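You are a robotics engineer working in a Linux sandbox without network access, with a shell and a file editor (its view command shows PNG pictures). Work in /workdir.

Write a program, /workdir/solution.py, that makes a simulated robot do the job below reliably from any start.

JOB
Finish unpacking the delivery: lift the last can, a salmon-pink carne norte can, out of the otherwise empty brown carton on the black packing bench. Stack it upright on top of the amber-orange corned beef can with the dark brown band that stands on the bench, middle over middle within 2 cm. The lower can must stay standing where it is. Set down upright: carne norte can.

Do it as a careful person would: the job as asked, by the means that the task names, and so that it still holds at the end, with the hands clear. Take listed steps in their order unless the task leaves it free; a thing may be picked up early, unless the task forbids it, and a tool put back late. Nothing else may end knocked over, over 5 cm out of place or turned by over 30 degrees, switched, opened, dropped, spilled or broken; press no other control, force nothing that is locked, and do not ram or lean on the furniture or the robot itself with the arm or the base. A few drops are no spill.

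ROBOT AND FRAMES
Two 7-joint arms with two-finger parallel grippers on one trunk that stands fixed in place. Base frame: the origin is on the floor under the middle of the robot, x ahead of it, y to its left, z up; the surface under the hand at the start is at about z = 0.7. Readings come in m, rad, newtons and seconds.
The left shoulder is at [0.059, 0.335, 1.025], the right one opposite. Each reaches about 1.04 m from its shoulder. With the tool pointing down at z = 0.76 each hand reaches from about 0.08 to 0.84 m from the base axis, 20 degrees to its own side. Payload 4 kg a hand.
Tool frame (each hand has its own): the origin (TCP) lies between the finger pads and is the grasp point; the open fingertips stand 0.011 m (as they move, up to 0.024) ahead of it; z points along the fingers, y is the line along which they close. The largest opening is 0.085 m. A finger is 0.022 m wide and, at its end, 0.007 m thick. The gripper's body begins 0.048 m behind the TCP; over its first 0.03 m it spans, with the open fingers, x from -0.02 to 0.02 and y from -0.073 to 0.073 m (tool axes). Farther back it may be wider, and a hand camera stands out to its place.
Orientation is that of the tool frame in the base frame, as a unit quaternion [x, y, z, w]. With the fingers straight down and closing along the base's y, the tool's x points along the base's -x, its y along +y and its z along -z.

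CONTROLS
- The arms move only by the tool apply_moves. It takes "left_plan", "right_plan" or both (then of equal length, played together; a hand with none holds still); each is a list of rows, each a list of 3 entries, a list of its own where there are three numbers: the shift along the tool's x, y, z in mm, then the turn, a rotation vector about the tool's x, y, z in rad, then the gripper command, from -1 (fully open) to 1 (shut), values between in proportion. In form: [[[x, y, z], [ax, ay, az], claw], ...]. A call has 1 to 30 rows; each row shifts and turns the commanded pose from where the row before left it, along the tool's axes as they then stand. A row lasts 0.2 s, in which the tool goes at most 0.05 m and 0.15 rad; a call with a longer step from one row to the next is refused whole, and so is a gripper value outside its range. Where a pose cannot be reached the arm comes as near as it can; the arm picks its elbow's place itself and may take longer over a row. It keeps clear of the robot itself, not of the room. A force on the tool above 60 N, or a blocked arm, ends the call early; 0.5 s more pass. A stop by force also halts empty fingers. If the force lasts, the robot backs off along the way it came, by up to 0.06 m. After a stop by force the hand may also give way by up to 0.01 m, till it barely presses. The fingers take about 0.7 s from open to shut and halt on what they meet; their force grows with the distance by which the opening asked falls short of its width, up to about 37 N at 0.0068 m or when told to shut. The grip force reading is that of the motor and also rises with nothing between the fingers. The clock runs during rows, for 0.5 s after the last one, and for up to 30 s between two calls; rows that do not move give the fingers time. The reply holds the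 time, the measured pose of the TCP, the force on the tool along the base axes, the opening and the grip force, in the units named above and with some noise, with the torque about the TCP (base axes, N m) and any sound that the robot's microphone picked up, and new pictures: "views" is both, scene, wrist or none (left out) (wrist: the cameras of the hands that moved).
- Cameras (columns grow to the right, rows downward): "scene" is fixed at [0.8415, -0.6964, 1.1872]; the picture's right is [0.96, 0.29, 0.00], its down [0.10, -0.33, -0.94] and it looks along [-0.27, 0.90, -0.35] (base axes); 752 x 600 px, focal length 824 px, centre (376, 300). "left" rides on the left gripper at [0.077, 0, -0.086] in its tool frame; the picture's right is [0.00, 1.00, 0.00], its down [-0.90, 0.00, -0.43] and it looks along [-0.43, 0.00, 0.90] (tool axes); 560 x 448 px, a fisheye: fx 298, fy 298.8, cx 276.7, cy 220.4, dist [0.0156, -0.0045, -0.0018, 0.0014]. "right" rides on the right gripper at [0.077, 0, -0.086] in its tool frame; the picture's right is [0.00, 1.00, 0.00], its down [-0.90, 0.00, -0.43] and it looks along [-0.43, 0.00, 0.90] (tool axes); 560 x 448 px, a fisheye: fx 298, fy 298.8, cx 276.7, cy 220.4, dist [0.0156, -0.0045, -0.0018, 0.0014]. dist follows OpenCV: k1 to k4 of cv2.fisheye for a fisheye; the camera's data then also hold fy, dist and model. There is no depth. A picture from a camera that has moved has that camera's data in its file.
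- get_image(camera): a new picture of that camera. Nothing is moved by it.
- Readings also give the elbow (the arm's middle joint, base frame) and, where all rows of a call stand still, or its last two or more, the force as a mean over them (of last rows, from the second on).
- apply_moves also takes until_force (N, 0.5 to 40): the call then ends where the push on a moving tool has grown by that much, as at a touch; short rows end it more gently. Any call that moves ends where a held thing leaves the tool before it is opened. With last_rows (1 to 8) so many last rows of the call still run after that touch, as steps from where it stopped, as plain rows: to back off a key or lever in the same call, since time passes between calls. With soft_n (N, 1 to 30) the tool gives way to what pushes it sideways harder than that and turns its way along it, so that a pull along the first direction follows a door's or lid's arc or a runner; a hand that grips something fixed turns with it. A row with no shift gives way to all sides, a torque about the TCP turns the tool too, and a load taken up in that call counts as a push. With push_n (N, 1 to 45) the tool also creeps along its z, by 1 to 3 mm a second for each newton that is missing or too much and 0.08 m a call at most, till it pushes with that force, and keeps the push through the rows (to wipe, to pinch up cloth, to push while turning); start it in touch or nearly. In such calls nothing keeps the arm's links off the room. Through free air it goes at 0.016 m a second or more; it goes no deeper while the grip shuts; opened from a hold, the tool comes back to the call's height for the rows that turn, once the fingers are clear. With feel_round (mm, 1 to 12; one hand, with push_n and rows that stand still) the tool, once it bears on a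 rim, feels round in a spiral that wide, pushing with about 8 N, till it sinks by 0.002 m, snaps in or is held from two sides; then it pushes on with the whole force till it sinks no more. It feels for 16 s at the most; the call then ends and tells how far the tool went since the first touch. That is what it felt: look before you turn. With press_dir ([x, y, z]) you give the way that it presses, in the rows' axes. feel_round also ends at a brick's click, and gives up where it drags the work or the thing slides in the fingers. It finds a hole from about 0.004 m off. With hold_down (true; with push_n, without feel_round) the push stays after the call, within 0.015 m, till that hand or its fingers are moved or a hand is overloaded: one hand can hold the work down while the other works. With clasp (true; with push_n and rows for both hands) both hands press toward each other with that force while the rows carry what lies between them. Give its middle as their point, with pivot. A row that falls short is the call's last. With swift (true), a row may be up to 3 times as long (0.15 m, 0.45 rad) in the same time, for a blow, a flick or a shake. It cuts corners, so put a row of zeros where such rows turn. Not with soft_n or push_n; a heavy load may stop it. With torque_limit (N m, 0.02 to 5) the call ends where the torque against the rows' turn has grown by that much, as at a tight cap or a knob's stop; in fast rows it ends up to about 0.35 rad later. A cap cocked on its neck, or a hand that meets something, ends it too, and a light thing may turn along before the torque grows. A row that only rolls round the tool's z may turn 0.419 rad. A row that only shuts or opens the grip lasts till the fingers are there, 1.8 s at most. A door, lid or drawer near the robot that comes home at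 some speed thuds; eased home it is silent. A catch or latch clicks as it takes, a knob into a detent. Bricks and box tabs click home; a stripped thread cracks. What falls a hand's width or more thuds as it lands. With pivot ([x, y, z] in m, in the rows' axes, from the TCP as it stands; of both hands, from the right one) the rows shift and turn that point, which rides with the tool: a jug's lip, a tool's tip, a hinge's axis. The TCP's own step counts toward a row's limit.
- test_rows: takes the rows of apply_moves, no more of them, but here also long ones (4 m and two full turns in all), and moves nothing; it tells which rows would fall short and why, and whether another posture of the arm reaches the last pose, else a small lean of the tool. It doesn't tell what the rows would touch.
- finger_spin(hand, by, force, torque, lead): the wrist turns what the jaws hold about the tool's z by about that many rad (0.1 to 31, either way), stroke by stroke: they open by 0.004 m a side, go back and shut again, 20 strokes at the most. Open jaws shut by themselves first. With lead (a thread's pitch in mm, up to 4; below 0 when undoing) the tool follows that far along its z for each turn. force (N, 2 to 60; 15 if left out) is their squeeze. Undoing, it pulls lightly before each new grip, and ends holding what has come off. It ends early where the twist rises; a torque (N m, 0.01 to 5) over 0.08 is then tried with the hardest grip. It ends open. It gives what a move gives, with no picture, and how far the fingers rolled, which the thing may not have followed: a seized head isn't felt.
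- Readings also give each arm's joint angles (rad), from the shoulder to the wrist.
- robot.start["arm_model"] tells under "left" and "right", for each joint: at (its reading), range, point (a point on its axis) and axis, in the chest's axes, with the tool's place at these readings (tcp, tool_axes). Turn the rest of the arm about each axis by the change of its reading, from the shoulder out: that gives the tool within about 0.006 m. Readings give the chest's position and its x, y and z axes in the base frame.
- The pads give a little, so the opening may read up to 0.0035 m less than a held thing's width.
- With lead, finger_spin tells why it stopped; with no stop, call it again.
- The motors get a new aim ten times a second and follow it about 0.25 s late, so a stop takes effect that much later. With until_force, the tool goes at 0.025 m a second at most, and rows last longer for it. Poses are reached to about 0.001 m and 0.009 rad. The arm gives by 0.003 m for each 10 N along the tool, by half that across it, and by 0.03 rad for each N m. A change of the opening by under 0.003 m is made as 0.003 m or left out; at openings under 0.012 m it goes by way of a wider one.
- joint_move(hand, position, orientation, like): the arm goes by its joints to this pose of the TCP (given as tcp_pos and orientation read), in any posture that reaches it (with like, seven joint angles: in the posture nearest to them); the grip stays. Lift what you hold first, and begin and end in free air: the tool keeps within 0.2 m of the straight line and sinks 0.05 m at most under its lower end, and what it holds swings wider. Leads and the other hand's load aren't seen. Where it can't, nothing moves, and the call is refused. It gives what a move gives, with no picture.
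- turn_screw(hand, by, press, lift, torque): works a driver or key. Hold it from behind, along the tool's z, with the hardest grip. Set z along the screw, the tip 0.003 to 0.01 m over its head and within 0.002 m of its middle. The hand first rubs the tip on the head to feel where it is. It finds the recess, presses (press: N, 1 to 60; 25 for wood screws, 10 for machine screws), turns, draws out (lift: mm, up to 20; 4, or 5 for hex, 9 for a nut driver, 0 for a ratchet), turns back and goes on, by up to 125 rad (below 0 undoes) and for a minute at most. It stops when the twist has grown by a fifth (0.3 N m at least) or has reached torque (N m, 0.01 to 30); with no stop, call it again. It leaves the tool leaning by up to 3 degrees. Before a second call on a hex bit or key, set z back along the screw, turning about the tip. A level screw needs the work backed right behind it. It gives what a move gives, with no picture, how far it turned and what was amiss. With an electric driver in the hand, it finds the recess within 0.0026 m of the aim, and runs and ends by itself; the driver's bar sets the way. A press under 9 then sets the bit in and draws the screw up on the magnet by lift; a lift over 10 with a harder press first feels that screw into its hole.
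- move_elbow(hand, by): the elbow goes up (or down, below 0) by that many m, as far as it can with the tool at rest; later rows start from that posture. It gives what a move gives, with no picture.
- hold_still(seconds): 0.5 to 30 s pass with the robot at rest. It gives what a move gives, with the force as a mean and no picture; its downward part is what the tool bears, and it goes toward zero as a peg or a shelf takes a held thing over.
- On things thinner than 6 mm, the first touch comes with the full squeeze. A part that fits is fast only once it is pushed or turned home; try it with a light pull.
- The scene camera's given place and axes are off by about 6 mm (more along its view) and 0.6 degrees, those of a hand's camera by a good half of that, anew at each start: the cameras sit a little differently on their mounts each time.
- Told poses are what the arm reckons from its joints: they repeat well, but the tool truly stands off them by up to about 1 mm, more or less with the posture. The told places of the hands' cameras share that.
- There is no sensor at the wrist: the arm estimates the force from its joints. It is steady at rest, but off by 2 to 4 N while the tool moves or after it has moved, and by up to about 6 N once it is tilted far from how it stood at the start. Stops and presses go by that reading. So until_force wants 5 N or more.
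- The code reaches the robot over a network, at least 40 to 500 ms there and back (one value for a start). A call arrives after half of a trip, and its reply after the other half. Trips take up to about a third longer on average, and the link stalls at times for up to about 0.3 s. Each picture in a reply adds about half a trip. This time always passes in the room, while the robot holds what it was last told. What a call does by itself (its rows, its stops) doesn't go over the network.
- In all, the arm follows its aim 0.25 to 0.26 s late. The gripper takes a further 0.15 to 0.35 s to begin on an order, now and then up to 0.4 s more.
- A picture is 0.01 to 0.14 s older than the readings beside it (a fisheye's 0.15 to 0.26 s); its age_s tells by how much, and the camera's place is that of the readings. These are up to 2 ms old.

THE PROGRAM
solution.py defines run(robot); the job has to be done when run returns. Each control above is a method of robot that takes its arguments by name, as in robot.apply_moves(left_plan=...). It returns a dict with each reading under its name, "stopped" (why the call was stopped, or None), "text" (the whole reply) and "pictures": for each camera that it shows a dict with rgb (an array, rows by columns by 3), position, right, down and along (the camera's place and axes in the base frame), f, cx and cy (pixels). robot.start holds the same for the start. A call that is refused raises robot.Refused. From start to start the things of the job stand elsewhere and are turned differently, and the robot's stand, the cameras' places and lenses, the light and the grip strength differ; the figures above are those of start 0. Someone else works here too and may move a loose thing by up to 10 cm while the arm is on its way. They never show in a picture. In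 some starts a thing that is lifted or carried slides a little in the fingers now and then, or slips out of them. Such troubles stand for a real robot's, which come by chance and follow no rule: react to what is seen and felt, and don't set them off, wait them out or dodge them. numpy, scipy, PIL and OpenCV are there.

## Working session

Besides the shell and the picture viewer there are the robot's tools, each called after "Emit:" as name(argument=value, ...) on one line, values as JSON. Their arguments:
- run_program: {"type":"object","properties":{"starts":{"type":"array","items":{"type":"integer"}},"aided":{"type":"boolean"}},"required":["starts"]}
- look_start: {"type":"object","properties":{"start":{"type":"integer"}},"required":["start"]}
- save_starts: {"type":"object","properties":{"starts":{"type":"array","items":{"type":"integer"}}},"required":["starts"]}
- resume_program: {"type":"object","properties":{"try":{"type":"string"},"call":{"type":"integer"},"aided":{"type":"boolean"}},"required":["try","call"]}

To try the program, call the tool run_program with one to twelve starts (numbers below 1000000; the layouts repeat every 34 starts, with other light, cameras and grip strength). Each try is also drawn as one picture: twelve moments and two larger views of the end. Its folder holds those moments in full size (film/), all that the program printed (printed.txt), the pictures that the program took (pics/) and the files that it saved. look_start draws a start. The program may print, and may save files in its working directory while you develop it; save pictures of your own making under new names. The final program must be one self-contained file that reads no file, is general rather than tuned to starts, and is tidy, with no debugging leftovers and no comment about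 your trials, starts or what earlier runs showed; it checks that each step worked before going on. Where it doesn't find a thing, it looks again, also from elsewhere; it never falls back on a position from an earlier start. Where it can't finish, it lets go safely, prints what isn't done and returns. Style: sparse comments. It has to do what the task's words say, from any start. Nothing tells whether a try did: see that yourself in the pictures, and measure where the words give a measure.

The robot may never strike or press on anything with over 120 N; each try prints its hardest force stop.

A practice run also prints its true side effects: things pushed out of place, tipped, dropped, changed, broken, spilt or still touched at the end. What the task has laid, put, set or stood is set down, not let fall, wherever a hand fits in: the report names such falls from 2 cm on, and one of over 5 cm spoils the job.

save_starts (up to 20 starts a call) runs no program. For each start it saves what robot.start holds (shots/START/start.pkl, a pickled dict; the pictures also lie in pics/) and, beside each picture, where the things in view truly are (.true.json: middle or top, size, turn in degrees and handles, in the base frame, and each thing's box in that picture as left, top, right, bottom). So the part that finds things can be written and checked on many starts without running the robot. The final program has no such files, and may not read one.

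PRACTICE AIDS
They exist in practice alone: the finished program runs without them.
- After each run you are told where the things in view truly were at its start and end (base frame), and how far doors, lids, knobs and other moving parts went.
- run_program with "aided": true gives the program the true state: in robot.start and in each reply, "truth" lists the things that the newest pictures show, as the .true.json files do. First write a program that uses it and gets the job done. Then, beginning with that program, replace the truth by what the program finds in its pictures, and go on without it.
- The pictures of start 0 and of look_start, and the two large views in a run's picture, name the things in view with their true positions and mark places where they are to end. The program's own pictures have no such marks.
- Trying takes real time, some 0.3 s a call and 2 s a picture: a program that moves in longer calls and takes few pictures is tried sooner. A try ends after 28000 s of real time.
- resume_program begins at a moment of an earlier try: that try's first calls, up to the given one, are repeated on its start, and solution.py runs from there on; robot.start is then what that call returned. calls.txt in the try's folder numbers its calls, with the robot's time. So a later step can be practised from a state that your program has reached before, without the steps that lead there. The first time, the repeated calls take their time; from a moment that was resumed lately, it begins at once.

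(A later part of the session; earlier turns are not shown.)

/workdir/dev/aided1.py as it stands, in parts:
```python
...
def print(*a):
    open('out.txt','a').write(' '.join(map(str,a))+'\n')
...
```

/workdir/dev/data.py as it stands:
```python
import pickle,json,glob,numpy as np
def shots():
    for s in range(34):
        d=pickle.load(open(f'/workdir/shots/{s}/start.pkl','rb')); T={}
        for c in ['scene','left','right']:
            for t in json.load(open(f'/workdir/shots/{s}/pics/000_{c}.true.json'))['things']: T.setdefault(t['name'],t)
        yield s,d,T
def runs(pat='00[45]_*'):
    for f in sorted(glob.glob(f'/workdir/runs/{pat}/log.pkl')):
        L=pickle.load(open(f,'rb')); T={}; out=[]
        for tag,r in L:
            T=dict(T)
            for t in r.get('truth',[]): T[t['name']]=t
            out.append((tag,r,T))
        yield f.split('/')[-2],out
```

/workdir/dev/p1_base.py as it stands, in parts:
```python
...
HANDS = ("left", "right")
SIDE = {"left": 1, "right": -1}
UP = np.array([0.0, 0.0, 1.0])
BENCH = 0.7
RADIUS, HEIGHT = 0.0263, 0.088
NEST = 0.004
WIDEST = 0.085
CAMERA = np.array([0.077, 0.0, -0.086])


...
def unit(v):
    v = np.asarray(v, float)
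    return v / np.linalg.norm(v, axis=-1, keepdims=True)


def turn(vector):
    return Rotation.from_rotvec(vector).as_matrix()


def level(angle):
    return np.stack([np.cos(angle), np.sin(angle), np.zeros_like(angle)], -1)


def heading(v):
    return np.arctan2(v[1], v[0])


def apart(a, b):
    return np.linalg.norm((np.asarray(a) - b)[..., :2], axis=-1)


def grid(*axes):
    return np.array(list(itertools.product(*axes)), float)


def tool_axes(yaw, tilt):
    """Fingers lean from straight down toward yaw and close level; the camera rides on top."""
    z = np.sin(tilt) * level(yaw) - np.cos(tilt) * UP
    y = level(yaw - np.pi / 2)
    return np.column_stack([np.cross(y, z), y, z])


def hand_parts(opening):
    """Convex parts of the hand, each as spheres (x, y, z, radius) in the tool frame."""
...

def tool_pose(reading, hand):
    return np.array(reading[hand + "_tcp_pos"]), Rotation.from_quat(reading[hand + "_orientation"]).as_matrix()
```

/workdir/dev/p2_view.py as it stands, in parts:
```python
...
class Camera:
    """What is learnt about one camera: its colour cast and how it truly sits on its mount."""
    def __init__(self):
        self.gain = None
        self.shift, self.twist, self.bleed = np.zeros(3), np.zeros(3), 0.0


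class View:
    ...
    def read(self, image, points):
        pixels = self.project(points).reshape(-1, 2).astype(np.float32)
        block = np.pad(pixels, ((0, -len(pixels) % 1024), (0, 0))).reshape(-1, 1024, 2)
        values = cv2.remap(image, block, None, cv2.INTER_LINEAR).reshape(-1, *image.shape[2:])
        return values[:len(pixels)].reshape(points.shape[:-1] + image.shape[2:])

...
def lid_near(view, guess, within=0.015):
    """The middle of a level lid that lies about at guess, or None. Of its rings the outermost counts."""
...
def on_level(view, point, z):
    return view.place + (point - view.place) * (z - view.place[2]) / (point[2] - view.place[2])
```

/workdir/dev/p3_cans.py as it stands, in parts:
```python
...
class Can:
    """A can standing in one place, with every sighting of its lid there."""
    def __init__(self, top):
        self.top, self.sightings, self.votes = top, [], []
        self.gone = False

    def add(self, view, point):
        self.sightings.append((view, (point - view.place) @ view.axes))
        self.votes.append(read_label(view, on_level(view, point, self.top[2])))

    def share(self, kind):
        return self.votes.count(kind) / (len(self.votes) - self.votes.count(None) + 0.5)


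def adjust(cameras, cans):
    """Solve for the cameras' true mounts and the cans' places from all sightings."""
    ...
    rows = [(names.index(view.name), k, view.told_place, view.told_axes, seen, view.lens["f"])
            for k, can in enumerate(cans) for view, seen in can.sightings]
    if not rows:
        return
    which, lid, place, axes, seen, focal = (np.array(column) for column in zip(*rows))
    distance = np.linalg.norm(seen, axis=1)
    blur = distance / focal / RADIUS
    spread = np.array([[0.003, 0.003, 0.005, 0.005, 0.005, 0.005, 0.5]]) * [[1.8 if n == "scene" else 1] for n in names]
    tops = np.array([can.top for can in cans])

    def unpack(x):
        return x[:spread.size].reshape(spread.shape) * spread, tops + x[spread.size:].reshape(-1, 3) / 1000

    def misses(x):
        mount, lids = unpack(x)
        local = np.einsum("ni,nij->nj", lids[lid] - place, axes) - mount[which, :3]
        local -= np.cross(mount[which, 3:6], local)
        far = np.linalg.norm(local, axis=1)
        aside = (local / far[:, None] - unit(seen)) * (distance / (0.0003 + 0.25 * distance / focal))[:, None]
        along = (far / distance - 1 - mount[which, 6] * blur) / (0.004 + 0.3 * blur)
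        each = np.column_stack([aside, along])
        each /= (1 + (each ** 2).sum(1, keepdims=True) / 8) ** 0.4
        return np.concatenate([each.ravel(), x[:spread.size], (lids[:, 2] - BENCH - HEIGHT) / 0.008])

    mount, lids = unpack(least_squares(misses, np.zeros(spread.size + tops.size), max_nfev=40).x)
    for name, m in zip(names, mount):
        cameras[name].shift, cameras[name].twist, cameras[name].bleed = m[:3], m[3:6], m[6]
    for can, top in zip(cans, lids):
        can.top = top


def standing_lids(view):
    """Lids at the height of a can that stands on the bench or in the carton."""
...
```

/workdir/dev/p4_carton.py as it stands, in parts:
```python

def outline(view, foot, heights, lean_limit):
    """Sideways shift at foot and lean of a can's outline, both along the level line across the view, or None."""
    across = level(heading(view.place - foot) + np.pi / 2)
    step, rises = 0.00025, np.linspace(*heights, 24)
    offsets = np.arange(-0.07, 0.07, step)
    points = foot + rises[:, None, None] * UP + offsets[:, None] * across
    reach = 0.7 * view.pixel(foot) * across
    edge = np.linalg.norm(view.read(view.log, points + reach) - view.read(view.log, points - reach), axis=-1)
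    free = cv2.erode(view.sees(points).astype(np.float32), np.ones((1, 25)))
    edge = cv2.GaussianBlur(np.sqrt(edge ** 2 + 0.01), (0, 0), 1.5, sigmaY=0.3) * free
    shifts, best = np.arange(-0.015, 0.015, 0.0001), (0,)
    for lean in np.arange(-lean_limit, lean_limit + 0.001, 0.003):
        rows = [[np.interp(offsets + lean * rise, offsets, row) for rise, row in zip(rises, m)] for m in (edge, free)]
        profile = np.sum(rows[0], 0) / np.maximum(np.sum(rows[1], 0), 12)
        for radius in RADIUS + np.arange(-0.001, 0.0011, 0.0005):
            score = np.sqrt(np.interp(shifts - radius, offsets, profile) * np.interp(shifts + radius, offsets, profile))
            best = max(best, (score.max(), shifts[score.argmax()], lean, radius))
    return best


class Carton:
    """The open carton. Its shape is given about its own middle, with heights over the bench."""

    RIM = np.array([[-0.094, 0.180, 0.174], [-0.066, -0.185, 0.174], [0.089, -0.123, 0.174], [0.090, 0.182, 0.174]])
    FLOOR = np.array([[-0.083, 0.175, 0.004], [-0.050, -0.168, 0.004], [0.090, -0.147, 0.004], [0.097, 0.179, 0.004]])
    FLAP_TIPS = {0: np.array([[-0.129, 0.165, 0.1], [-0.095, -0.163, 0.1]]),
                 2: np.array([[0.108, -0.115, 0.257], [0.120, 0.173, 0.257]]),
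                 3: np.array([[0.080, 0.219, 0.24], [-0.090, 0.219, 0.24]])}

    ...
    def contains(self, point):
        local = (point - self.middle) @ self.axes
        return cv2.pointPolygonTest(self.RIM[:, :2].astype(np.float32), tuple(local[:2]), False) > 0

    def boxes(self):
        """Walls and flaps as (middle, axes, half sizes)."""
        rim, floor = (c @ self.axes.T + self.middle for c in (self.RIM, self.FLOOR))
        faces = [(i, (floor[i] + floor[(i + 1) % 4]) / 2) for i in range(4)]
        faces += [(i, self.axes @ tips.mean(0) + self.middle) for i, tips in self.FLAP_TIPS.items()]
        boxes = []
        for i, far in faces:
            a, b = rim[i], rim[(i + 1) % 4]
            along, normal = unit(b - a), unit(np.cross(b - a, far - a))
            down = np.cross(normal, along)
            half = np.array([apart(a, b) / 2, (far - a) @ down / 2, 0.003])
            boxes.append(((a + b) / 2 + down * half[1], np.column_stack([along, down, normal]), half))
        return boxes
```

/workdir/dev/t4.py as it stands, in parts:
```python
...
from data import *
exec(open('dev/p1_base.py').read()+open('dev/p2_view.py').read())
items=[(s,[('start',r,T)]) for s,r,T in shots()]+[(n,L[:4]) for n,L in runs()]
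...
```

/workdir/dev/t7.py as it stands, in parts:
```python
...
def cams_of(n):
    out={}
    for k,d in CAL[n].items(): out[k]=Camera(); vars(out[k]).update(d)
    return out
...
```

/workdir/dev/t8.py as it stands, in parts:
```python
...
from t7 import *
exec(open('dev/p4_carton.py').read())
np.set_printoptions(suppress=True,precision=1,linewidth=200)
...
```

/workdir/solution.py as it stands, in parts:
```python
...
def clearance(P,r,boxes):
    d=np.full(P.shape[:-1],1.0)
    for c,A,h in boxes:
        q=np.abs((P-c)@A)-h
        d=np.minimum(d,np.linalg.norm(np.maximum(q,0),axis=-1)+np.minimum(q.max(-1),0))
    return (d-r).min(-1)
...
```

View /workdir/dev/m0.png

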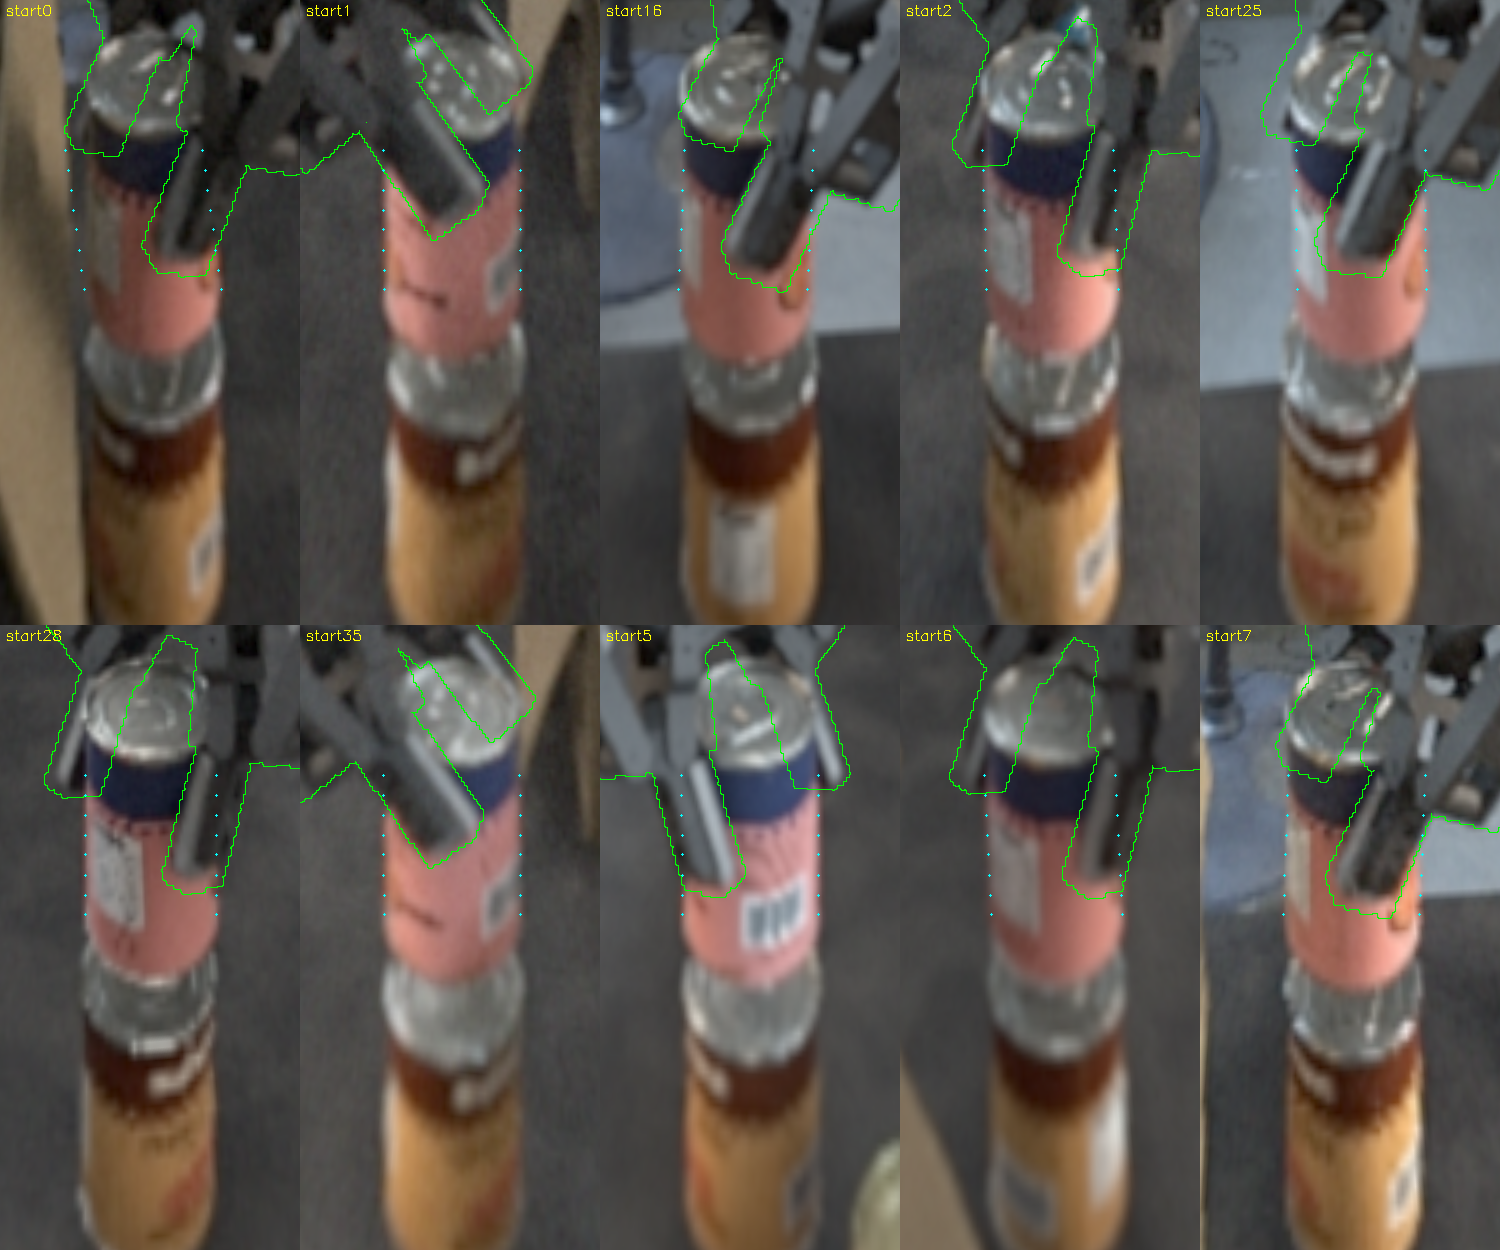

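```bash
cd /workdir; cat > dev/t9.py <<'E'
import sys; sys.path.insert(0,'dev')
from t7 import *
np.set_printoptions(suppress=True,precision=1,linewidth=200)
def foot_near(view, guess, mode, rad=0.0258):
    toward = level(heading(view.place - guess))
    across, step = np.cross(UP, toward), 0.0004
    u, v = np.meshgrid(np.arange(-130, 131) * step, np.arange(-160, 101) * step)
    rgb = view.read(view.rgb, guess + u[..., None] * across + v[..., None] * UP)
    r,g,b=np.moveaxis(rgb,-1,0)
    red = [(r-g)/60, 2*np.log((r+12)/(g+12)), (r-g)/np.sqrt(r+g+20)/4][mode]
    ring = guess + rad * level(np.linspace(0, 2 * np.pi, 90)) - view.place
    ring = view.place - guess + ring * (((guess - view.place) @ toward) / (ring @ toward))[:, None]
    hull = np.column_stack([ring @ across, ring[:, 2]]) / step + [130, 160]
    hull = np.vstack([hull, hull + [0, 300]])
    shape = cv2.fillConvexPoly(np.zeros(u.shape, np.float32), cv2.convexHull((hull * 16).astype(np.int32)), 1, shift=4)
    kernel = (cv2.GaussianBlur(shape, (0, 0), 1.5) - cv2.GaussianBlur(shape, (0, 0), 5))[40:-65, 40:-40]
    match = cv2.matchTemplate(red.astype(np.float32), kernel, cv2.TM_CCORR) / kernel.clip(0).sum()
    match = cv2.resize(match, None, fx=5, fy=5, interpolation=cv2.INTER_CUBIC)
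    i, j = np.unravel_index(match.argmax(), match.shape)
    return match.max(), ((j-2) / 5 - 40) * step*1000, ((i-2) / 5 - 40) * step*1000
for n,L in runs():
    cams=cams_of(n); D={t:(r,T) for t,r,T in L}; h='left' if D['shut'][0]['left_grip_width']<0.06 else 'right'; o='left' if h=='right' else 'right'
    if 'side' not in D: continue
    r,T=D['watch']; v=View(o,r['pictures'][o],r,cams[o]); b=np.array(T['corned beef can']['centre'])+0.044*UP
    q=lid_near(v,b); across=np.cross(UP,level(heading(v.place-b))); e=(q-b)@across*1000 if q is not None else np.nan
    r,T=D['side']; v=View(o,r['pictures'][o],r,cams[o]); a=np.array(T['carne norte can']['centre']); foot=a-0.044*UP
    print(n[4:],'lid %.1f'%e,'tilt',T['carne norte can']['tilt'],*['| %.2f %.1f %.1f'%(s,x-e,z) for s,x,z in [foot_near(v,foot,m) for m in range(3)]],'|| beef foot',*['%.2f %.1f'%(s,x-e) for s,x,z in [foot_near(v,b-0.086*UP,m) for m in range(3)]])
E
python dev/t9.py
```

```text
start0 lid 1.0 tilt 1 | 0.36 0.3 6.6 | 0.46 1.9 5.4 | 0.37 1.1 6.1 || beef foot 0.15 1.3 0.21 3.6 0.15 2.7
start1 lid -0.8 tilt 0 | 0.34 1.8 4.6 | 0.29 3.4 4.5 | 0.30 2.2 4.2 || beef foot 0.18 0.8 0.22 3.0 0.18 0.2
start16 lid -1.1 tilt 0 | 0.45 -0.4 4.2 | 0.51 -0.4 2.6 | 0.46 -0.4 3.4 || beef foot 0.21 0.8 0.26 3.3 0.20 2.1
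start2 lid 0.4 tilt 0 | 0.40 0.1 6.3 | 0.32 1.8 5.0 | 0.33 0.6 5.8 || beef foot 0.20 1.4 0.21 3.3 0.18 2.6
start25 lid 2.9 tilt 2 | 0.53 1.2 5.0 | 0.46 1.6 3.0 | 0.47 1.3 4.0 || beef foot 0.26 0.8 0.26 3.7 0.23 2.6
start28 lid 0.5 tilt 1 | 0.39 0.0 7.4 | 0.38 1.6 7.4 | 0.37 0.5 7.4 || beef foot 0.21 -0.2 0.27 1.8 0.22 0.9
start35 lid -0.1 tilt 0 | 0.38 1.0 5.8 | 0.32 0.4 5.0 | 0.34 0.8 5.4 || beef foot 0.22 0.3 0.23 -2.1 0.21 -0.3
start5 lid 0.4 tilt 0 | 0.48 0.2 5.0 | 0.31 2.2 3.8 | 0.36 0.6 4.3 || beef foot 0.20 -0.7 0.22 -2.7 0.20 -1.5
start6 lid 2.4 tilt 0 | 0.35 0.1 6.2 | 0.33 1.8 5.8 | 0.32 0.6 5.8 || beef foot 0.12 2.2 0.14 4.9 0.11 3.7
start7 lid 0.7 tilt 0 | 0.57 0.3 3.8 | 0.40 1.6 1.4 | 0.45 0.4 2.7 || beef foot 0.24 -0.0 0.24 -3.9 0.22 -3.3
```

```bash
cd /workdir; python - <<'E'
s=open('dev/p1_base.py').read()
s=s.replace('''    z = np.sin(tilt) * level(yaw) - np.cos(tilt) * UP
    y = level(yaw - np.pi / 2)
    return np.column_stack([np.cross(y, z), y, z])
''','''    z = np.sin(tilt)[..., None] * level(yaw) - np.cos(tilt)[..., None] * UP
    y = level(yaw - np.pi / 2)
    return np.stack([np.cross(y, z), y, z], -1)
''')
s=s.replace('''def tool_pose(''','''def clearance(places, axes, boxes):
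    """The gap between the open hand, at each of these poses, and the boxes."""
    spheres = np.vstack(hand_parts(OPENING))
    points = places[:, None] + spheres[:, :3] @ axes.transpose(0, 2, 1)
    gap = points[..., 2] - BENCH
    for middle, frame, half in boxes:
        out = np.abs((points - middle) @ frame) - half
        gap = np.minimum(gap, np.linalg.norm(np.maximum(out, 0), axis=-1) + np.minimum(out.max(-1), 0))
    return (gap - spheres[:, 3]).min(1)


def tool_pose(''')
s=s.replace('''NEST = 0.004
WIDEST = 0.085
CAMERA = np.array([0.077, 0.0, -0.086])
''','''NEST = 0.004  # how far a can's foot sinks into the rim of the can below
WIDEST, OPENING = 0.085, 0.075
CAMERA, CAMERA_PITCH = np.array([0.077, 0.0, -0.086]), 0.445
WRIST, REACH = 0.3095, (0.33, 0.731)  # wrist behind the TCP, and its range from the shoulder
CARRY = BENCH + 0.205  # height of the carried can's foot
''')
open('dev/p1_base.py','w').write(s)

s=open('dev/p2_view.py').read()
s=s.replace("self.shift, self.twist, self.bleed = np.zeros(3), np.zeros(3), 0.0","self.shift, self.twist = np.zeros(3), np.zeros(3)")
open('dev/p2_view.py','w').write(s)

s=open('dev/p3_cans.py').read()
s=s.replace("cameras[name].shift, cameras[name].twist, cameras[name].bleed = m[:3], m[3:6], m[6]","cameras[name].shift, cameras[name].twist = m[:3], m[3:6]")
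s=s.replace("""        self.top, self.sightings, self.votes = top, [], []
        self.gone = False
""","""        self.top, self.stands_on = top, BENCH
        self.sightings, self.votes = [], []
""")
s=s.replace("(lids[:, 2] - BENCH - HEIGHT) / 0.008]","(lids[:, 2] - heights) / 0.003]")
s=s.replace("""    tops = np.array([can.top for can in cans])
""","""    tops, heights = np.array([can.top for can in cans]), [can.stands_on + HEIGHT for can in cans]
""")
open('dev/p3_cans.py','w').write(s)

s=open('dev/p4_carton.py').read()
a=s.index("def outline"); b=s.index("class Carton")
s=s[:a]+'''def foot_near(view, guess):
    """Where the salmon label's round lower end lies on the upright plane through guess that faces the view."""
    toward = level(heading(view.place - guess))
    across, step, centre = np.cross(UP, toward), 0.0004, np.array([140, 170])
    u, v = np.meshgrid((np.arange(281) - centre[0]) * step, (np.arange(281) - centre[1]) * step)
    label = guess + 0.005 * UP
    rgb = view.read(view.rgb, label + u[..., None] * across + v[..., None] * UP)
    rays = label + 0.0258 * level(np.linspace(0, 2 * np.pi, 90)) - view.place
    ring = view.place - label + rays * ((label - view.place) @ toward / (rays @ toward))[:, None]
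    arc = np.column_stack([ring @ across, ring[:, 2]]) / step + centre
    hull = cv2.convexHull((16 * np.vstack([arc, arc + [0, 300]])).astype(np.int32))
    shape = cv2.fillConvexPoly(np.zeros(u.shape, np.float32), hull, 1, shift=4)
    kernel = (cv2.GaussianBlur(shape, (0, 0), 1.5) - cv2.GaussianBlur(shape, (0, 0), 5))[50:-75, 50:-50]
    match = cv2.matchTemplate(rgb[..., 0] - rgb[..., 1], kernel, cv2.TM_CCORR) / kernel.clip(0).sum()
    match = cv2.resize(match, None, fx=5, fy=5, interpolation=cv2.INTER_CUBIC)
    rise, shift = ((np.array(np.unravel_index(match.argmax(), match.shape)) - 2) / 5 - 50) * step
    return guess + shift * across + rise * UP if match.max() > 8 and abs(shift) < 0.019 else None


'''+s[b:]
a=s.index("    def boxes")
s=s[:a]+'''    def boxes(self):
        """Walls and standing flaps, thickened outward, as (middle, axes, half sizes)."""
        rim, floor = (c @ self.axes.T + self.middle for c in (self.RIM, self.FLOOR))
        faces = [(i, (floor[i] + floor[(i + 1) % 4]) / 2) for i in range(4)]
        faces += [(i, self.axes @ self.FLAP_TIPS[i].mean(0) + self.middle) for i in (2, 3)]
        boxes = []
        for i, far in faces:
            a, b = rim[i], rim[(i + 1) % 4]
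            along, out = unit(b - a), unit(np.cross(b - a, far - a))
            across = np.cross(out, along)
            out *= np.sign(out @ np.cross(along, UP))
            half = np.array([apart(a, b) / 2, (far - a) @ across / 2, 0.016])
            boxes.append(((a + b) / 2 + across * half[1] + 0.014 * out, np.column_stack([along, across, out]), half))
        return boxes
'''
open('dev/p4_carton.py','w').write(s)
E
cat > dev/p5_rig.py <<'E'


# ---------------------------------------------------------------- the robot

class Rig:
    """Moves the hands and takes pictures."""

    def __init__(self, robot):
        self.robot, self.reading = robot, dict(robot.start)
        self.cameras = {name: Camera() for name in (*HANDS, "scene")}
        self.opening = dict.fromkeys(HANDS, WIDEST)
        chest, axes = np.array(self.reading["chest position"]), np.array(self.reading["chest axes"])
        self.shoulder = {hand: chest + self.reading["arm_model"][hand]["point"][1] @ axes for hand in HANDS}

    def pose(self, hand):
        return tool_pose(self.reading, hand)

    def holds(self, hand):
        return self.opening[hand] == 0 and self.reading[hand + "_grip_width"] > 0.03

    def stretch(self, hand, place, axes):
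        return np.linalg.norm(place - WRIST * axes[..., 2] - self.shoulder[hand], axis=-1)

    def reaches(self, hand, place, axes):
        stretch = self.stretch(hand, place, axes)
        return (stretch > REACH[0]) & (stretch < REACH[1])

    def within(self, hand, place, axes):
        """The pose, drawn level toward the shoulder as far as the arm's length demands."""
        arm = place - WRIST * axes[:, 2] - self.shoulder[hand]
        excess = max(0.0, 1 - np.sqrt(REACH[1] ** 2 - arm[2] ** 2) / np.hypot(*arm[:2]))
        return place - excess * arm * [1, 1, 0], axes

    def row(self, hand, shift=(0, 0, 0), spin=(0, 0, 0)):
        return [[1000 * float(v) for v in shift], [float(v) for v in spin], 1 - 2 * self.opening[hand] / WIDEST]

    def rows(self, hand, path, step):
        rows, (place, axes) = [], self.pose(hand)
        for goal, goal_axes in path:
            spin = Rotation.from_matrix(axes.T @ goal_axes).as_rotvec()
            n = int(max(np.linalg.norm(goal - place) / step, np.linalg.norm(spin) / 0.14)) + 1
            rows += [self.row(hand, (goal - place) @ axes @ turn(spin * k / n) / n, spin / n) for k in range(n)]
            place, axes = goal, goal_axes
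        return rows

    def go(self, paths, step=0.03, rest=2, **guard):
        """Move each named hand through its poses. False if the motion was stopped."""
        plans = {hand: self.rows(hand, path, step) for hand, path in paths.items()}
        count = max(map(len, plans.values())) + rest
        plans = {hand + "_plan": rows + [self.row(hand)] * (count - len(rows)) for hand, rows in plans.items()}
        for first in range(0, count, 30):
            reply = self.robot.apply_moves(**{key: rows[first:first + 30] for key, rows in plans.items()}, **guard)
            self.reading.update(reply)
            if reply["stopped"]:
                return False
        return True

    def settle(self, hand, place, axes, tolerance, **how):
        """Go to the pose and take up what is left of the way. False if it is not reached."""
        for _ in range(3):
            if not self.go({hand: [(place, axes)]}, **how):
                return False
            miss = np.linalg.norm(self.pose(hand)[0] - place)
            if miss < tolerance:
                break
        return miss < tolerance + 0.002

    def grip(self, hand, opening):
        self.opening[hand] = opening
        self.go({hand: []}, rest=6)

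    def rise(self, hand, height):
        place, axes = self.pose(hand)
        if place[2] < height - 0.005:
            path = [self.within(hand, np.append(place[:2], z), axes) for z in np.linspace(place[2], height, 4)[1:]]
            return self.go({hand: path}, step=0.016)
        return True

    def view(self, name):
        self.reading.update(self.robot.get_image(camera=name))
        return View(name, self.reading["pictures"][name], self.reading, self.cameras[name])
E
cat > dev/p6_job.py <<'E'


# ---------------------------------------------------------------- the job

class Unfinished(Exception):
    pass


class Job:
    LOOKOUTS = [(0.64, 0.2, 1.1, 0.0), (0.5, 0.16, 1.1, 0.0), (0.72, 0.16, 1.14, -0.3), (0.5, 0.4, 1.12, -0.6)]
    TAPS = np.array([(0, 0), (1.4, 0), (-1.4, 0), (0.7, 1.2), (-0.7, -1.2), (0.7, -1.2), (-0.7, 1.2),
                     (2.8, 0), (-2.8, 0), (2.1, 1.2), (-2.1, -1.2), (2.1, -1.2), (-2.1, 1.2),
                     (0, 2.4), (0, -2.4)]) / 1000

    def __init__(self, robot):
        self.rig = Rig(robot)
        self.cans, self.standing = [], []
        self.carton = self.beef = None
        self.hand = self.tilt = self.foot = self.origin = None
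        self.aim = self.aim_from_side = None

    @property
    def other(self):
        return HANDS[self.hand == "left"]

    # Looking

    def note(self, views, slack=0.012):
        """Enter the lids in these views; returns the cans that they show."""
        shown = []
        for view in views:
            for point in standing_lids(view):
                ray = unit(point - view.place)
                misses = [np.linalg.norm(unit(can.top - view.place) - ray) for can in self.cans]
                if misses and min(misses) < slack + 0.4 * slack / np.linalg.norm(point - view.place):
                    can = self.cans[np.argmin(misses)]
                else:
                    can = Can(on_level(view, point, BENCH + HEIGHT))
                    self.cans.append(can)
                can.add(view, point)
                shown += [can] * (can not in shown)
            adjust(self.rig.cameras, self.cans)
        return shown

    def choose(self, cans, kind):
        def odds(can):
            packed = self.carton is not None and self.carton.contains(can.top)
            return can.share(kind) + (packed if kind == "carne" else -packed)

        return max((can for can in cans if odds(can) > 0.45), key=lambda can: odds(can) * len(can.sightings), default=None)

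    def lookout(self, hand, number):
        x, y, z, yaw = self.LOOKOUTS[number]
        return np.array([x, y * SIDE[hand], z]), tool_axes(yaw * SIDE[hand], 0.49)

    def begin(self):
        """Note the first pictures, then turn both hands so that their cameras ride on the far side."""
        rig = self.rig
        self.note([View(n, rig.reading["pictures"][n], rig.reading, rig.cameras[n]) for n in rig.cameras], 0.03)
        halfway = {hand: [(np.array([0.55, 0.25 * s, 1.08]), tool_axes(-s * np.pi / 2, 0.0))] for hand, s in SIDE.items()}
        if not rig.go(halfway):
            raise Unfinished("the arms are blocked")
        self.note([rig.view(hand) for hand in HANDS], 0.03)

    def survey(self):
        """Find the carton and both cans; returns the carne norte can."""
        rig, views, shown = self.rig, [], []
        for hand in HANDS:
            rig.rise(hand, 1.0)
            rig.opening[hand] = WIDEST
        for number in range(len(self.LOOKOUTS)):
            rig.go({hand: [self.lookout(hand, number)] for hand in HANDS})
            views += [rig.view(hand) for hand in HANDS]
            shown += [can for can in self.note(views[-2:] + [rig.view("scene")], 0.018) if can not in shown]
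            carton = Carton(views)
            if carton.score > 0.2:
                self.carton = carton
            carne, self.beef = self.choose(shown, "carne"), self.choose(shown, "beef")
            if self.carton and carne and self.beef:
                self.standing = shown
                if self.carton.contains(carne.top):
                    carne.stands_on = BENCH + Carton.FLOOR[0, 2]
                    adjust(rig.cameras, self.cans)
                return carne
        missing = "carton" if not self.carton else "corned beef can" if carne else "carne norte can"
        raise Unfinished(f"no standing {missing} is in sight")

    def obstacles(self, around):
        tops = [can.top for can in self.standing if apart(can.top, around) > 1.5 * RADIUS]
        half = np.array([RADIUS, RADIUS, HEIGHT / 2])
        return self.carton.boxes() + [(top - half[2] * UP, np.eye(3), half) for top in tops]

    # Taking the can

    def plan_grip(self, top, hands):
        """The deepest, most upright grip that the arm reaches with room around the hand."""
        options = grid(np.radians(np.arange(-75, 76, 5)), np.radians(np.arange(24, 56)), [0.008, 0.012, 0.016, 0.02, 0.025])
        yaw, tilt, depth = options.T
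        places, axes = top - depth[:, None] * UP, tool_axes(yaw, tilt)
        gap = clearance(places, axes, self.obstacles(top))
        merit = np.minimum(gap, 0.011) + 0.3 * depth - 0.006 * tilt - 0.0005 * np.abs(yaw) + 3 * np.minimum(gap - 0.004, 0)
        merits = [np.where(self.rig.reaches(hand, places, axes) & (gap > -0.004), merit, -1) for hand in hands]
        which, best = np.unravel_index(np.argmax(merits), np.shape(merits))
        if merits[which][best] == -1:
            raise Unfinished("no hand can reach the carne norte can")
        self.hand, self.tilt = hands[which], tilt[best]
        return places[best] - top, axes[best]

    def approach(self, can):
        """Bring the open fingers round the can, looking again on the way. False if it isn't where it was."""
        rig = self.rig
        offset, axes = self.plan_grip(can.top, HANDS)
        hand, other = self.hand, self.other
        rig.opening[hand] = OPENING
        above = [rig.within(hand, can.top + offset + rise * UP, axes) for rise in (0.28, 0.21)]
        if not rig.go({hand: above, other: [self.lookout(other, 3)]}):
            return False
        if can not in self.note([rig.view(hand), rig.view(other)]):
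            return False
        offset, axes = self.plan_grip(can.top, [hand])
        top = can.top
        for rises, step in (((0.19, 0.06), 0.015), ((0.03, 0), 0.01)):
            path = [rig.within(hand, top + offset + rise * UP, axes) for rise in rises]
            if not rig.go({hand: path}, step=step, until_force=10):
                return False
            view = rig.view(hand)
            lid = lid_near(view, top)
            if lid is None or apart(on_level(view, lid, top[2]), top) > 0.005:
                return False
            if apart(on_level(view, lid, top[2]), can.top) < 0.002:
                can.add(view, lid)
                adjust(rig.cameras, self.cans)
            top = on_level(view, lid_near(view, top), can.top[2])
        return True

    def take(self, top):
        """Shut the fingers on the can whose lid is at top. False if they don't hold it."""
        rig = self.rig
        view = rig.view(self.hand)
        lid = lid_near(view, top)
        self.range_error = 0.0 if lid is None else np.clip(lid[2] - top[2], -0.003, 0.003)
        self.origin = place, axes = rig.pose(self.hand)
        self.foot = (top - HEIGHT * UP - place) @ axes * [1, 0, 1]
        rig.grip(self.hand, 0)
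        return rig.holds(self.hand)

    def held_lid(self):
        """Follow the can's slide in the fingers; returns the lid's sideways place as the hand's camera reckons it."""
        place, axes = self.rig.pose(self.hand)
        expected = place + axes @ self.foot + HEIGHT * UP
        lid = lid_near(self.rig.view(self.hand), expected, 0.02)
        if lid is not None and abs(lid[2] - expected[2]) < 0.014:
            self.foot = self.foot + (lid - self.range_error * UP - expected) @ axes

    # Carrying it

    def plan_place(self):
        """The hand's yaw over the lower can, and how far back it has to stand for its camera to see that can."""
        hand, top, axes = self.hand, self.beef.top, tool_axes(0.0, self.tilt)
        camera, foot = axes @ CAMERA, axes @ self.foot
        lid_edge = foot + [RADIUS, 0, HEIGHT] - camera
        drop = CARRY - foot[2] + camera[2] - top[2]
        back = camera[0] - foot[0] + max(lid_edge[0], 0) * drop / -lid_edge[2] + RADIUS + 0.015
        yaws = np.radians(np.arange(-80, 81, 5))
        axes = tool_axes(yaws, np.full_like(yaws, self.tilt))
        places = top - axes @ self.foot
        looks = places - back * level(yaws) + (CARRY - top[2]) * UP
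        stretch = np.array([self.rig.stretch(hand, p, axes) for p in (places, looks)])
        spare = np.minimum(stretch - REACH[0], REACH[1] - 0.02 - stretch).min(0)
        gap = np.minimum(spare + 0.015, clearance(places, axes, self.obstacles(top)))
        best = np.argmax(100 * np.minimum(gap, 0.015) - np.abs(yaws - 0.5 * heading(top - self.rig.shoulder[hand])))
        return yaws[best], (looks[best], axes[best])

    def side_pose(self, yaw):
        """The free hand's pose for a view of the stack from the side, along the line on which the fingers close."""
        target, options = self.beef.top + 0.02 * UP, []
        for swing in sorted(np.radians(np.arange(-40, 41, 5)), key=abs):
            camera = target + 0.27 * level(yaw + swing + SIDE[self.other] * np.pi / 2) + 0.3 * UP
            along = unit(target - camera)
            right = np.cross(along, level(yaw + swing))
            z = np.cos(CAMERA_PITCH) * along + np.sin(CAMERA_PITCH) * level(yaw + swing)
            axes = np.column_stack([np.cross(right, z), right, z])
            options.append((camera - axes @ CAMERA, axes))
        return max(options, key=lambda pose: min(self.rig.stretch(self.other, *pose), REACH[0]))

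    def carry(self):
        """Bring the held can beside the lower can and sight that can's lid. False if the held can is lost."""
        rig, hand, other = self.rig, self.hand, self.other
        place, axes = rig.pose(hand)
        rig.rise(hand, CARRY - (axes @ self.foot)[2])
        place, axes = rig.pose(hand)
        way_out = [(place - 0.15 * self.carton.axes[:, 0], axes)] if self.carton.contains(place) else []
        for _ in range(5):
            if not rig.holds(hand):
                return False
            yaw, look = self.plan_place()
            if not (rig.go({hand: way_out + [look]}, step=0.025) and rig.go({other: [self.side_pose(yaw)]})):
                continue
            way_out = []
            views = [rig.view(hand), rig.view(other)]
            shown = self.note(views)
            lids = [lid_near(view, self.beef.top, 0.01) for view in views]
            if self.beef in shown and lids[0] is not None:
                self.aim, self.aim_from_side = (
                    None if lid is None else on_level(view, lid, self.beef.top[2]) for view, lid in zip(views, lids))
                return rig.holds(hand)
            self.find_beef(shown)
        raise Unfinished("the corned beef can could not be sighted closely")

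    def find_beef(self, shown):
        rig = self.rig
        for number in (None, 3, 1, 0):
            if number is not None:
                rig.go({self.other: [self.lookout(self.other, number)]})
                shown = self.note([rig.view(self.other), rig.view("scene")], 0.018)
            beef = self.choose(shown, "beef")
            if beef:
                self.standing = [can for can in self.standing if can is not self.beef] + [beef]
                self.beef = beef
                return
        raise Unfinished("the corned beef can is no longer in sight")

    # Stacking it

    def foot_pose(self, point):
        axes = tool_axes(heading(self.rig.pose(self.hand)[1][:, 1]) + np.pi / 2, self.tilt)
        return point - axes @ self.foot, axes

    def foot_place(self):
        place, axes = self.rig.pose(self.hand)
        return place + axes @ self.foot

    def line_up(self):
        """Hold the can plumb just over the lower one: its lid is seen from above, its foot from the side."""
        rig, hand = self.rig, self.hand
        height = max(self.foot_place()[2] - self.aim[2], 0.025)
        self.held_lid()
        if not (rig.go({hand: [self.foot_pose(self.aim + height * UP)]}, step=0.02)
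                and rig.settle(hand, *self.foot_pose(self.aim + 0.025 * UP), 0.001, step=0.01, until_force=10)):
            return False
        self.held_lid()
        view = rig.view(self.other)
        foot = foot_near(view, self.foot_place())
        if foot is not None and self.aim_from_side is not None:
            axes = rig.pose(hand)[1]
            forward, across = np.cross(UP, axes[:, 1]), level(heading(view.place - foot) + np.pi / 2)
            swing = ((foot - self.aim_from_side) - (self.foot_place() - self.aim)) @ across / (forward @ across)
            swing *= swing ** 2 / (swing ** 2 + 0.001 ** 2)
            self.foot = self.foot + swing * forward @ axes
            self.tilt -= swing / HEIGHT
        return rig.holds(hand)

    def touch_down(self, offset):
        """Lower the can gently at this offset; returns how far its foot sank under the rim, or None if nothing bore it."""
        rig, hand = self.rig, self.hand
        sideways = rig.pose(hand)[1][:, 1]
        spot = self.aim + offset[0] * np.cross(UP, sideways) + offset[1] * sideways
        height = max(self.foot_place()[2] - self.aim[2], 0)
        rig.settle(hand, *self.foot_pose(spot + height * UP), 0.0003, step=0.004)
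        free = rig.go({hand: [self.foot_pose(spot - 0.014 * UP)]}, step=0.002, until_force=5)
        return None if free or not rig.holds(hand) else self.aim[2] - self.foot_place()[2]

    def seat(self):
        """Feel for the place where the foot sinks into the lower can's rim. False if the can finds no support."""
        rig, hand, depths = self.rig, self.hand, []
        for offset in self.TAPS:
            depth = self.touch_down(offset)
            if depth is None:
                return False
            depths.append(depth)
            if depth > min(depths) + 0.7 * NEST or (len(depths) == 1 and abs(depth - NEST) < 0.4 * NEST):
                return True
            rig.rise(hand, rig.pose(hand)[0][2] + max(depth, 0) + 0.007)
            if depth < max(depths) - 0.7 * NEST:
                break
        best = np.argmax(depths) if np.ptp(depths) > 0.5 * NEST else 0
        return self.touch_down(self.TAPS[best]) is not None

    def let_go(self):
        self.rig.grip(self.hand, OPENING)
        self.rig.rise(self.hand, self.rig.pose(self.hand)[0][2] + 0.09)

    def stacked_lid(self):
        """The upper can's lid, if it stands on the lower can."""
        expected = self.aim + (HEIGHT - NEST) * UP
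        view = self.rig.view(self.hand)
        lid = lid_near(view, expected, 0.03)
        return on_level(view, lid, expected[2]) if lid is not None and abs(lid[2] - expected[2]) < 0.02 else None

    def take_again(self, top):
        rig, hand = self.rig, self.hand
        offset, axes = self.plan_grip(top, [hand])
        path = [(top + offset + rise * UP, axes) for rise in (0.09, 0)]
        return rig.go({hand: path}, step=0.01, until_force=8) and self.take(top) \
            and rig.rise(hand, rig.pose(hand)[0][2] + 0.015) and self.line_up() and self.seat()

    def stack(self):
        """Set the held can on the lower one and check it; a can left askew on the rim is seated anew."""
        while not (self.carry() and self.line_up() and self.seat()):
            self.misses += 1
            if not self.rig.holds(self.hand):
                return False
            if self.misses > 4:
                raise Unfinished("the can found no seat on the corned beef can")
        for tries_left in (2, 1, 0):
            self.let_go()
            top = self.stacked_lid()
            if top is None:
                return False
            if apart(top, self.aim) < (0.0035 if tries_left else 0.015):
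                return True
            if tries_left and not self.take_again(top) and self.rig.holds(self.hand):
                return self.stack()
        return False

    def put_back(self):
        rig, hand = self.rig, self.hand
        place, axes = self.origin
        rig.rise(hand, CARRY - (axes @ self.foot)[2])
        height = (rig.pose(hand)[0][2] - place[2]) * UP
        over = rig.within(hand, place + height, axes)
        rig.go({hand: [(over[0] - 0.15 * self.carton.axes[:, 0], axes), over]}, step=0.02)
        rig.go({hand: [rig.within(hand, place + share * height, axes) for share in (0.3, -0.1)]}, step=0.005, until_force=6)
        self.let_go()

    def work(self):
        self.begin()
        self.misses = 0
        for _ in range(8):
            can = self.survey()
            if self.approach(can) and self.take(can.top) and self.stack():
                return
            self.withdraw()
        raise Unfinished("the carne norte can could not be brought onto the corned beef can")

    def withdraw(self):
        if self.hand is not None:
            if self.rig.holds(self.hand):
                self.put_back()
            self.rig.rise(self.hand, 1.02)


def run(robot):
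    job = Job(robot)
    try:
        job.work()
        print("Done: the carne norte can stands on the corned beef can.")
    except (Unfinished, robot.Refused) as reason:
        print(f"Not done: the carne norte can is not stacked, as {reason}.")
    job.withdraw()
E
cat > dev/debug.py <<'E'


# ---- dev only
import pickle, traceback, builtins, time
_out = open('out.txt', 'w')
_T, _LOG, _depth = {}, [], [0]
np.set_printoptions(suppress=True, precision=1, linewidth=200)
def _p(*a): builtins.print(*a, file=_out, flush=True)
def _true(n):
    t = _T.get(n)
    return None if t is None else np.array(t['centre'])
def _state():
    c, b = _T.get('carne norte can'), _T.get('corned beef can')
    return '' if not c or not b else 'carne %s t%s beef %s' % (c['centre'], c['tilt'], b['centre'])
class _Spy:
    def __init__(s, robot):
        s.r, s.start, s.Refused, s.n = robot, robot.start, robot.Refused, 0
        s.note('start', robot.start)
    def note(s, tag, r):
        for t in r.get('truth', []): _T[t['name']] = t
        _LOG.append((tag, {k: v for k, v in r.items() if k != 'text'}))
    def get_image(s, **k):
        r = s.r.get_image(**k); s.n += 1; s.note('%s%d' % (_where[-1], s.n), r); return r
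    def apply_moves(s, **k):
        r = s.r.apply_moves(**k); s.n += 1; s.note('move%d' % s.n, r)
        if r['stopped'] and _where[-1] != 'touch_down': _p('   stop in', _where[-1], 'call', s.n, r['stopped'], r['left_tcp_pos'], r['right_tcp_pos'], r['left_force'], r['right_force'])
        return r
_where = ['top']
def _wrap(name, more=None):
    f = getattr(Job, name)
    def g(self, *a, **k):
        _where.append(name)
        try: r = f(self, *a, **k)
        finally: _where.pop()
        try: extra = more(self, r, *a) if more else r
        except Exception as e: extra = repr(e)
        _p('%3d %5.0fs' % (self.rig.robot.n, self.rig.reading.get('clock', 0)), name, extra, '|', _state())
        return r
    setattr(Job, name, g)
def _err(p, n, dz=0.044):
    t = _true(n)
    return (p * 1000) if t is None or p is None else (p - t - dz * UP) * 1000
_wrap('survey', lambda s, r: (_err(r.top, 'carne norte can'), _err(s.beef.top, 'corned beef can'), round(s.carton.score, 2), [(c.top[:2].round(2).tolist(), ''.join((v or '-')[0] for v in c.votes)) for c in s.cans]))
_wrap('plan_grip', lambda s, r, *a: (s.hand, round(np.degrees(heading(r[1][:, 2]))), round(np.degrees(s.tilt)), r[0][2].round(3).item(), clearance((a[0] + r[0])[None], r[1][None], s.obstacles(a[0])) * 1000))
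_wrap('approach'); _wrap('find_beef'); _wrap('seat'); _wrap('stack'); _wrap('take_again'); _wrap('put_back')
_wrap('take', lambda s, r, *a: (r, _err(a[0], 'carne norte can'), round(s.range_error * 1000, 1), s.rig.reading[s.hand + '_grip_width']))
_wrap('carry', lambda s, r: (r, r and round(np.degrees(heading(s.rig.pose(s.hand)[1][:, 2]))), r and _err(s.aim, 'corned beef can'), r and s.aim_from_side is not None and _err(s.aim_from_side, 'corned beef can')))
_wrap('held_lid', lambda s, r: s.foot * 1000)
_wrap('line_up', lambda s, r: (r, s.foot * 1000, round(np.degrees(s.tilt), 1)))
_wrap('touch_down', lambda s, r, *a: (a[0] * 1000, r and round(r * 1000, 1), (s.foot_place() - s.aim)[:2] * 1000, s.rig.reading[s.hand + '_force']))
_wrap('stacked_lid', lambda s, r: r is not None and (r - s.aim) * 1000)
_run = run
def run(robot):
    spy = _Spy(robot)
    try: _run(spy)
    except Exception:
        _p(traceback.format_exc()); raise
    finally:
        pickle.dump(_LOG, open('log.pkl', 'wb'))
E
cat > dev/build.sh <<'E'
#!/bin/sh
cd /workdir; cat dev/p[1-9]_*.py > solution.py
[ "$1" = debug ] && cat dev/debug.py >> solution.py
python -c "exec(open('solution.py').read().replace(\"open('out.txt', 'w')\",'None'))" && wc -l solution.py
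E
chmod +x dev/build.sh; dev/build.sh debug; python -c "
import pickle; d=pickle.load(open('shots/0/start.pkl','rb')); print(d['arm_model']['left']['point'][1], d['chest position'], list(d['pictures']))"; df -h /workdir | tail -1; du -sh runs
```

```text
887 solution.py
[0.059, 0.3353, 0.0] [-0.0, 0.0001, 1.0248] ['scene', 'right', 'left']
/dev/vda        252G  2.2G   79G   3% /
652M	runs
```

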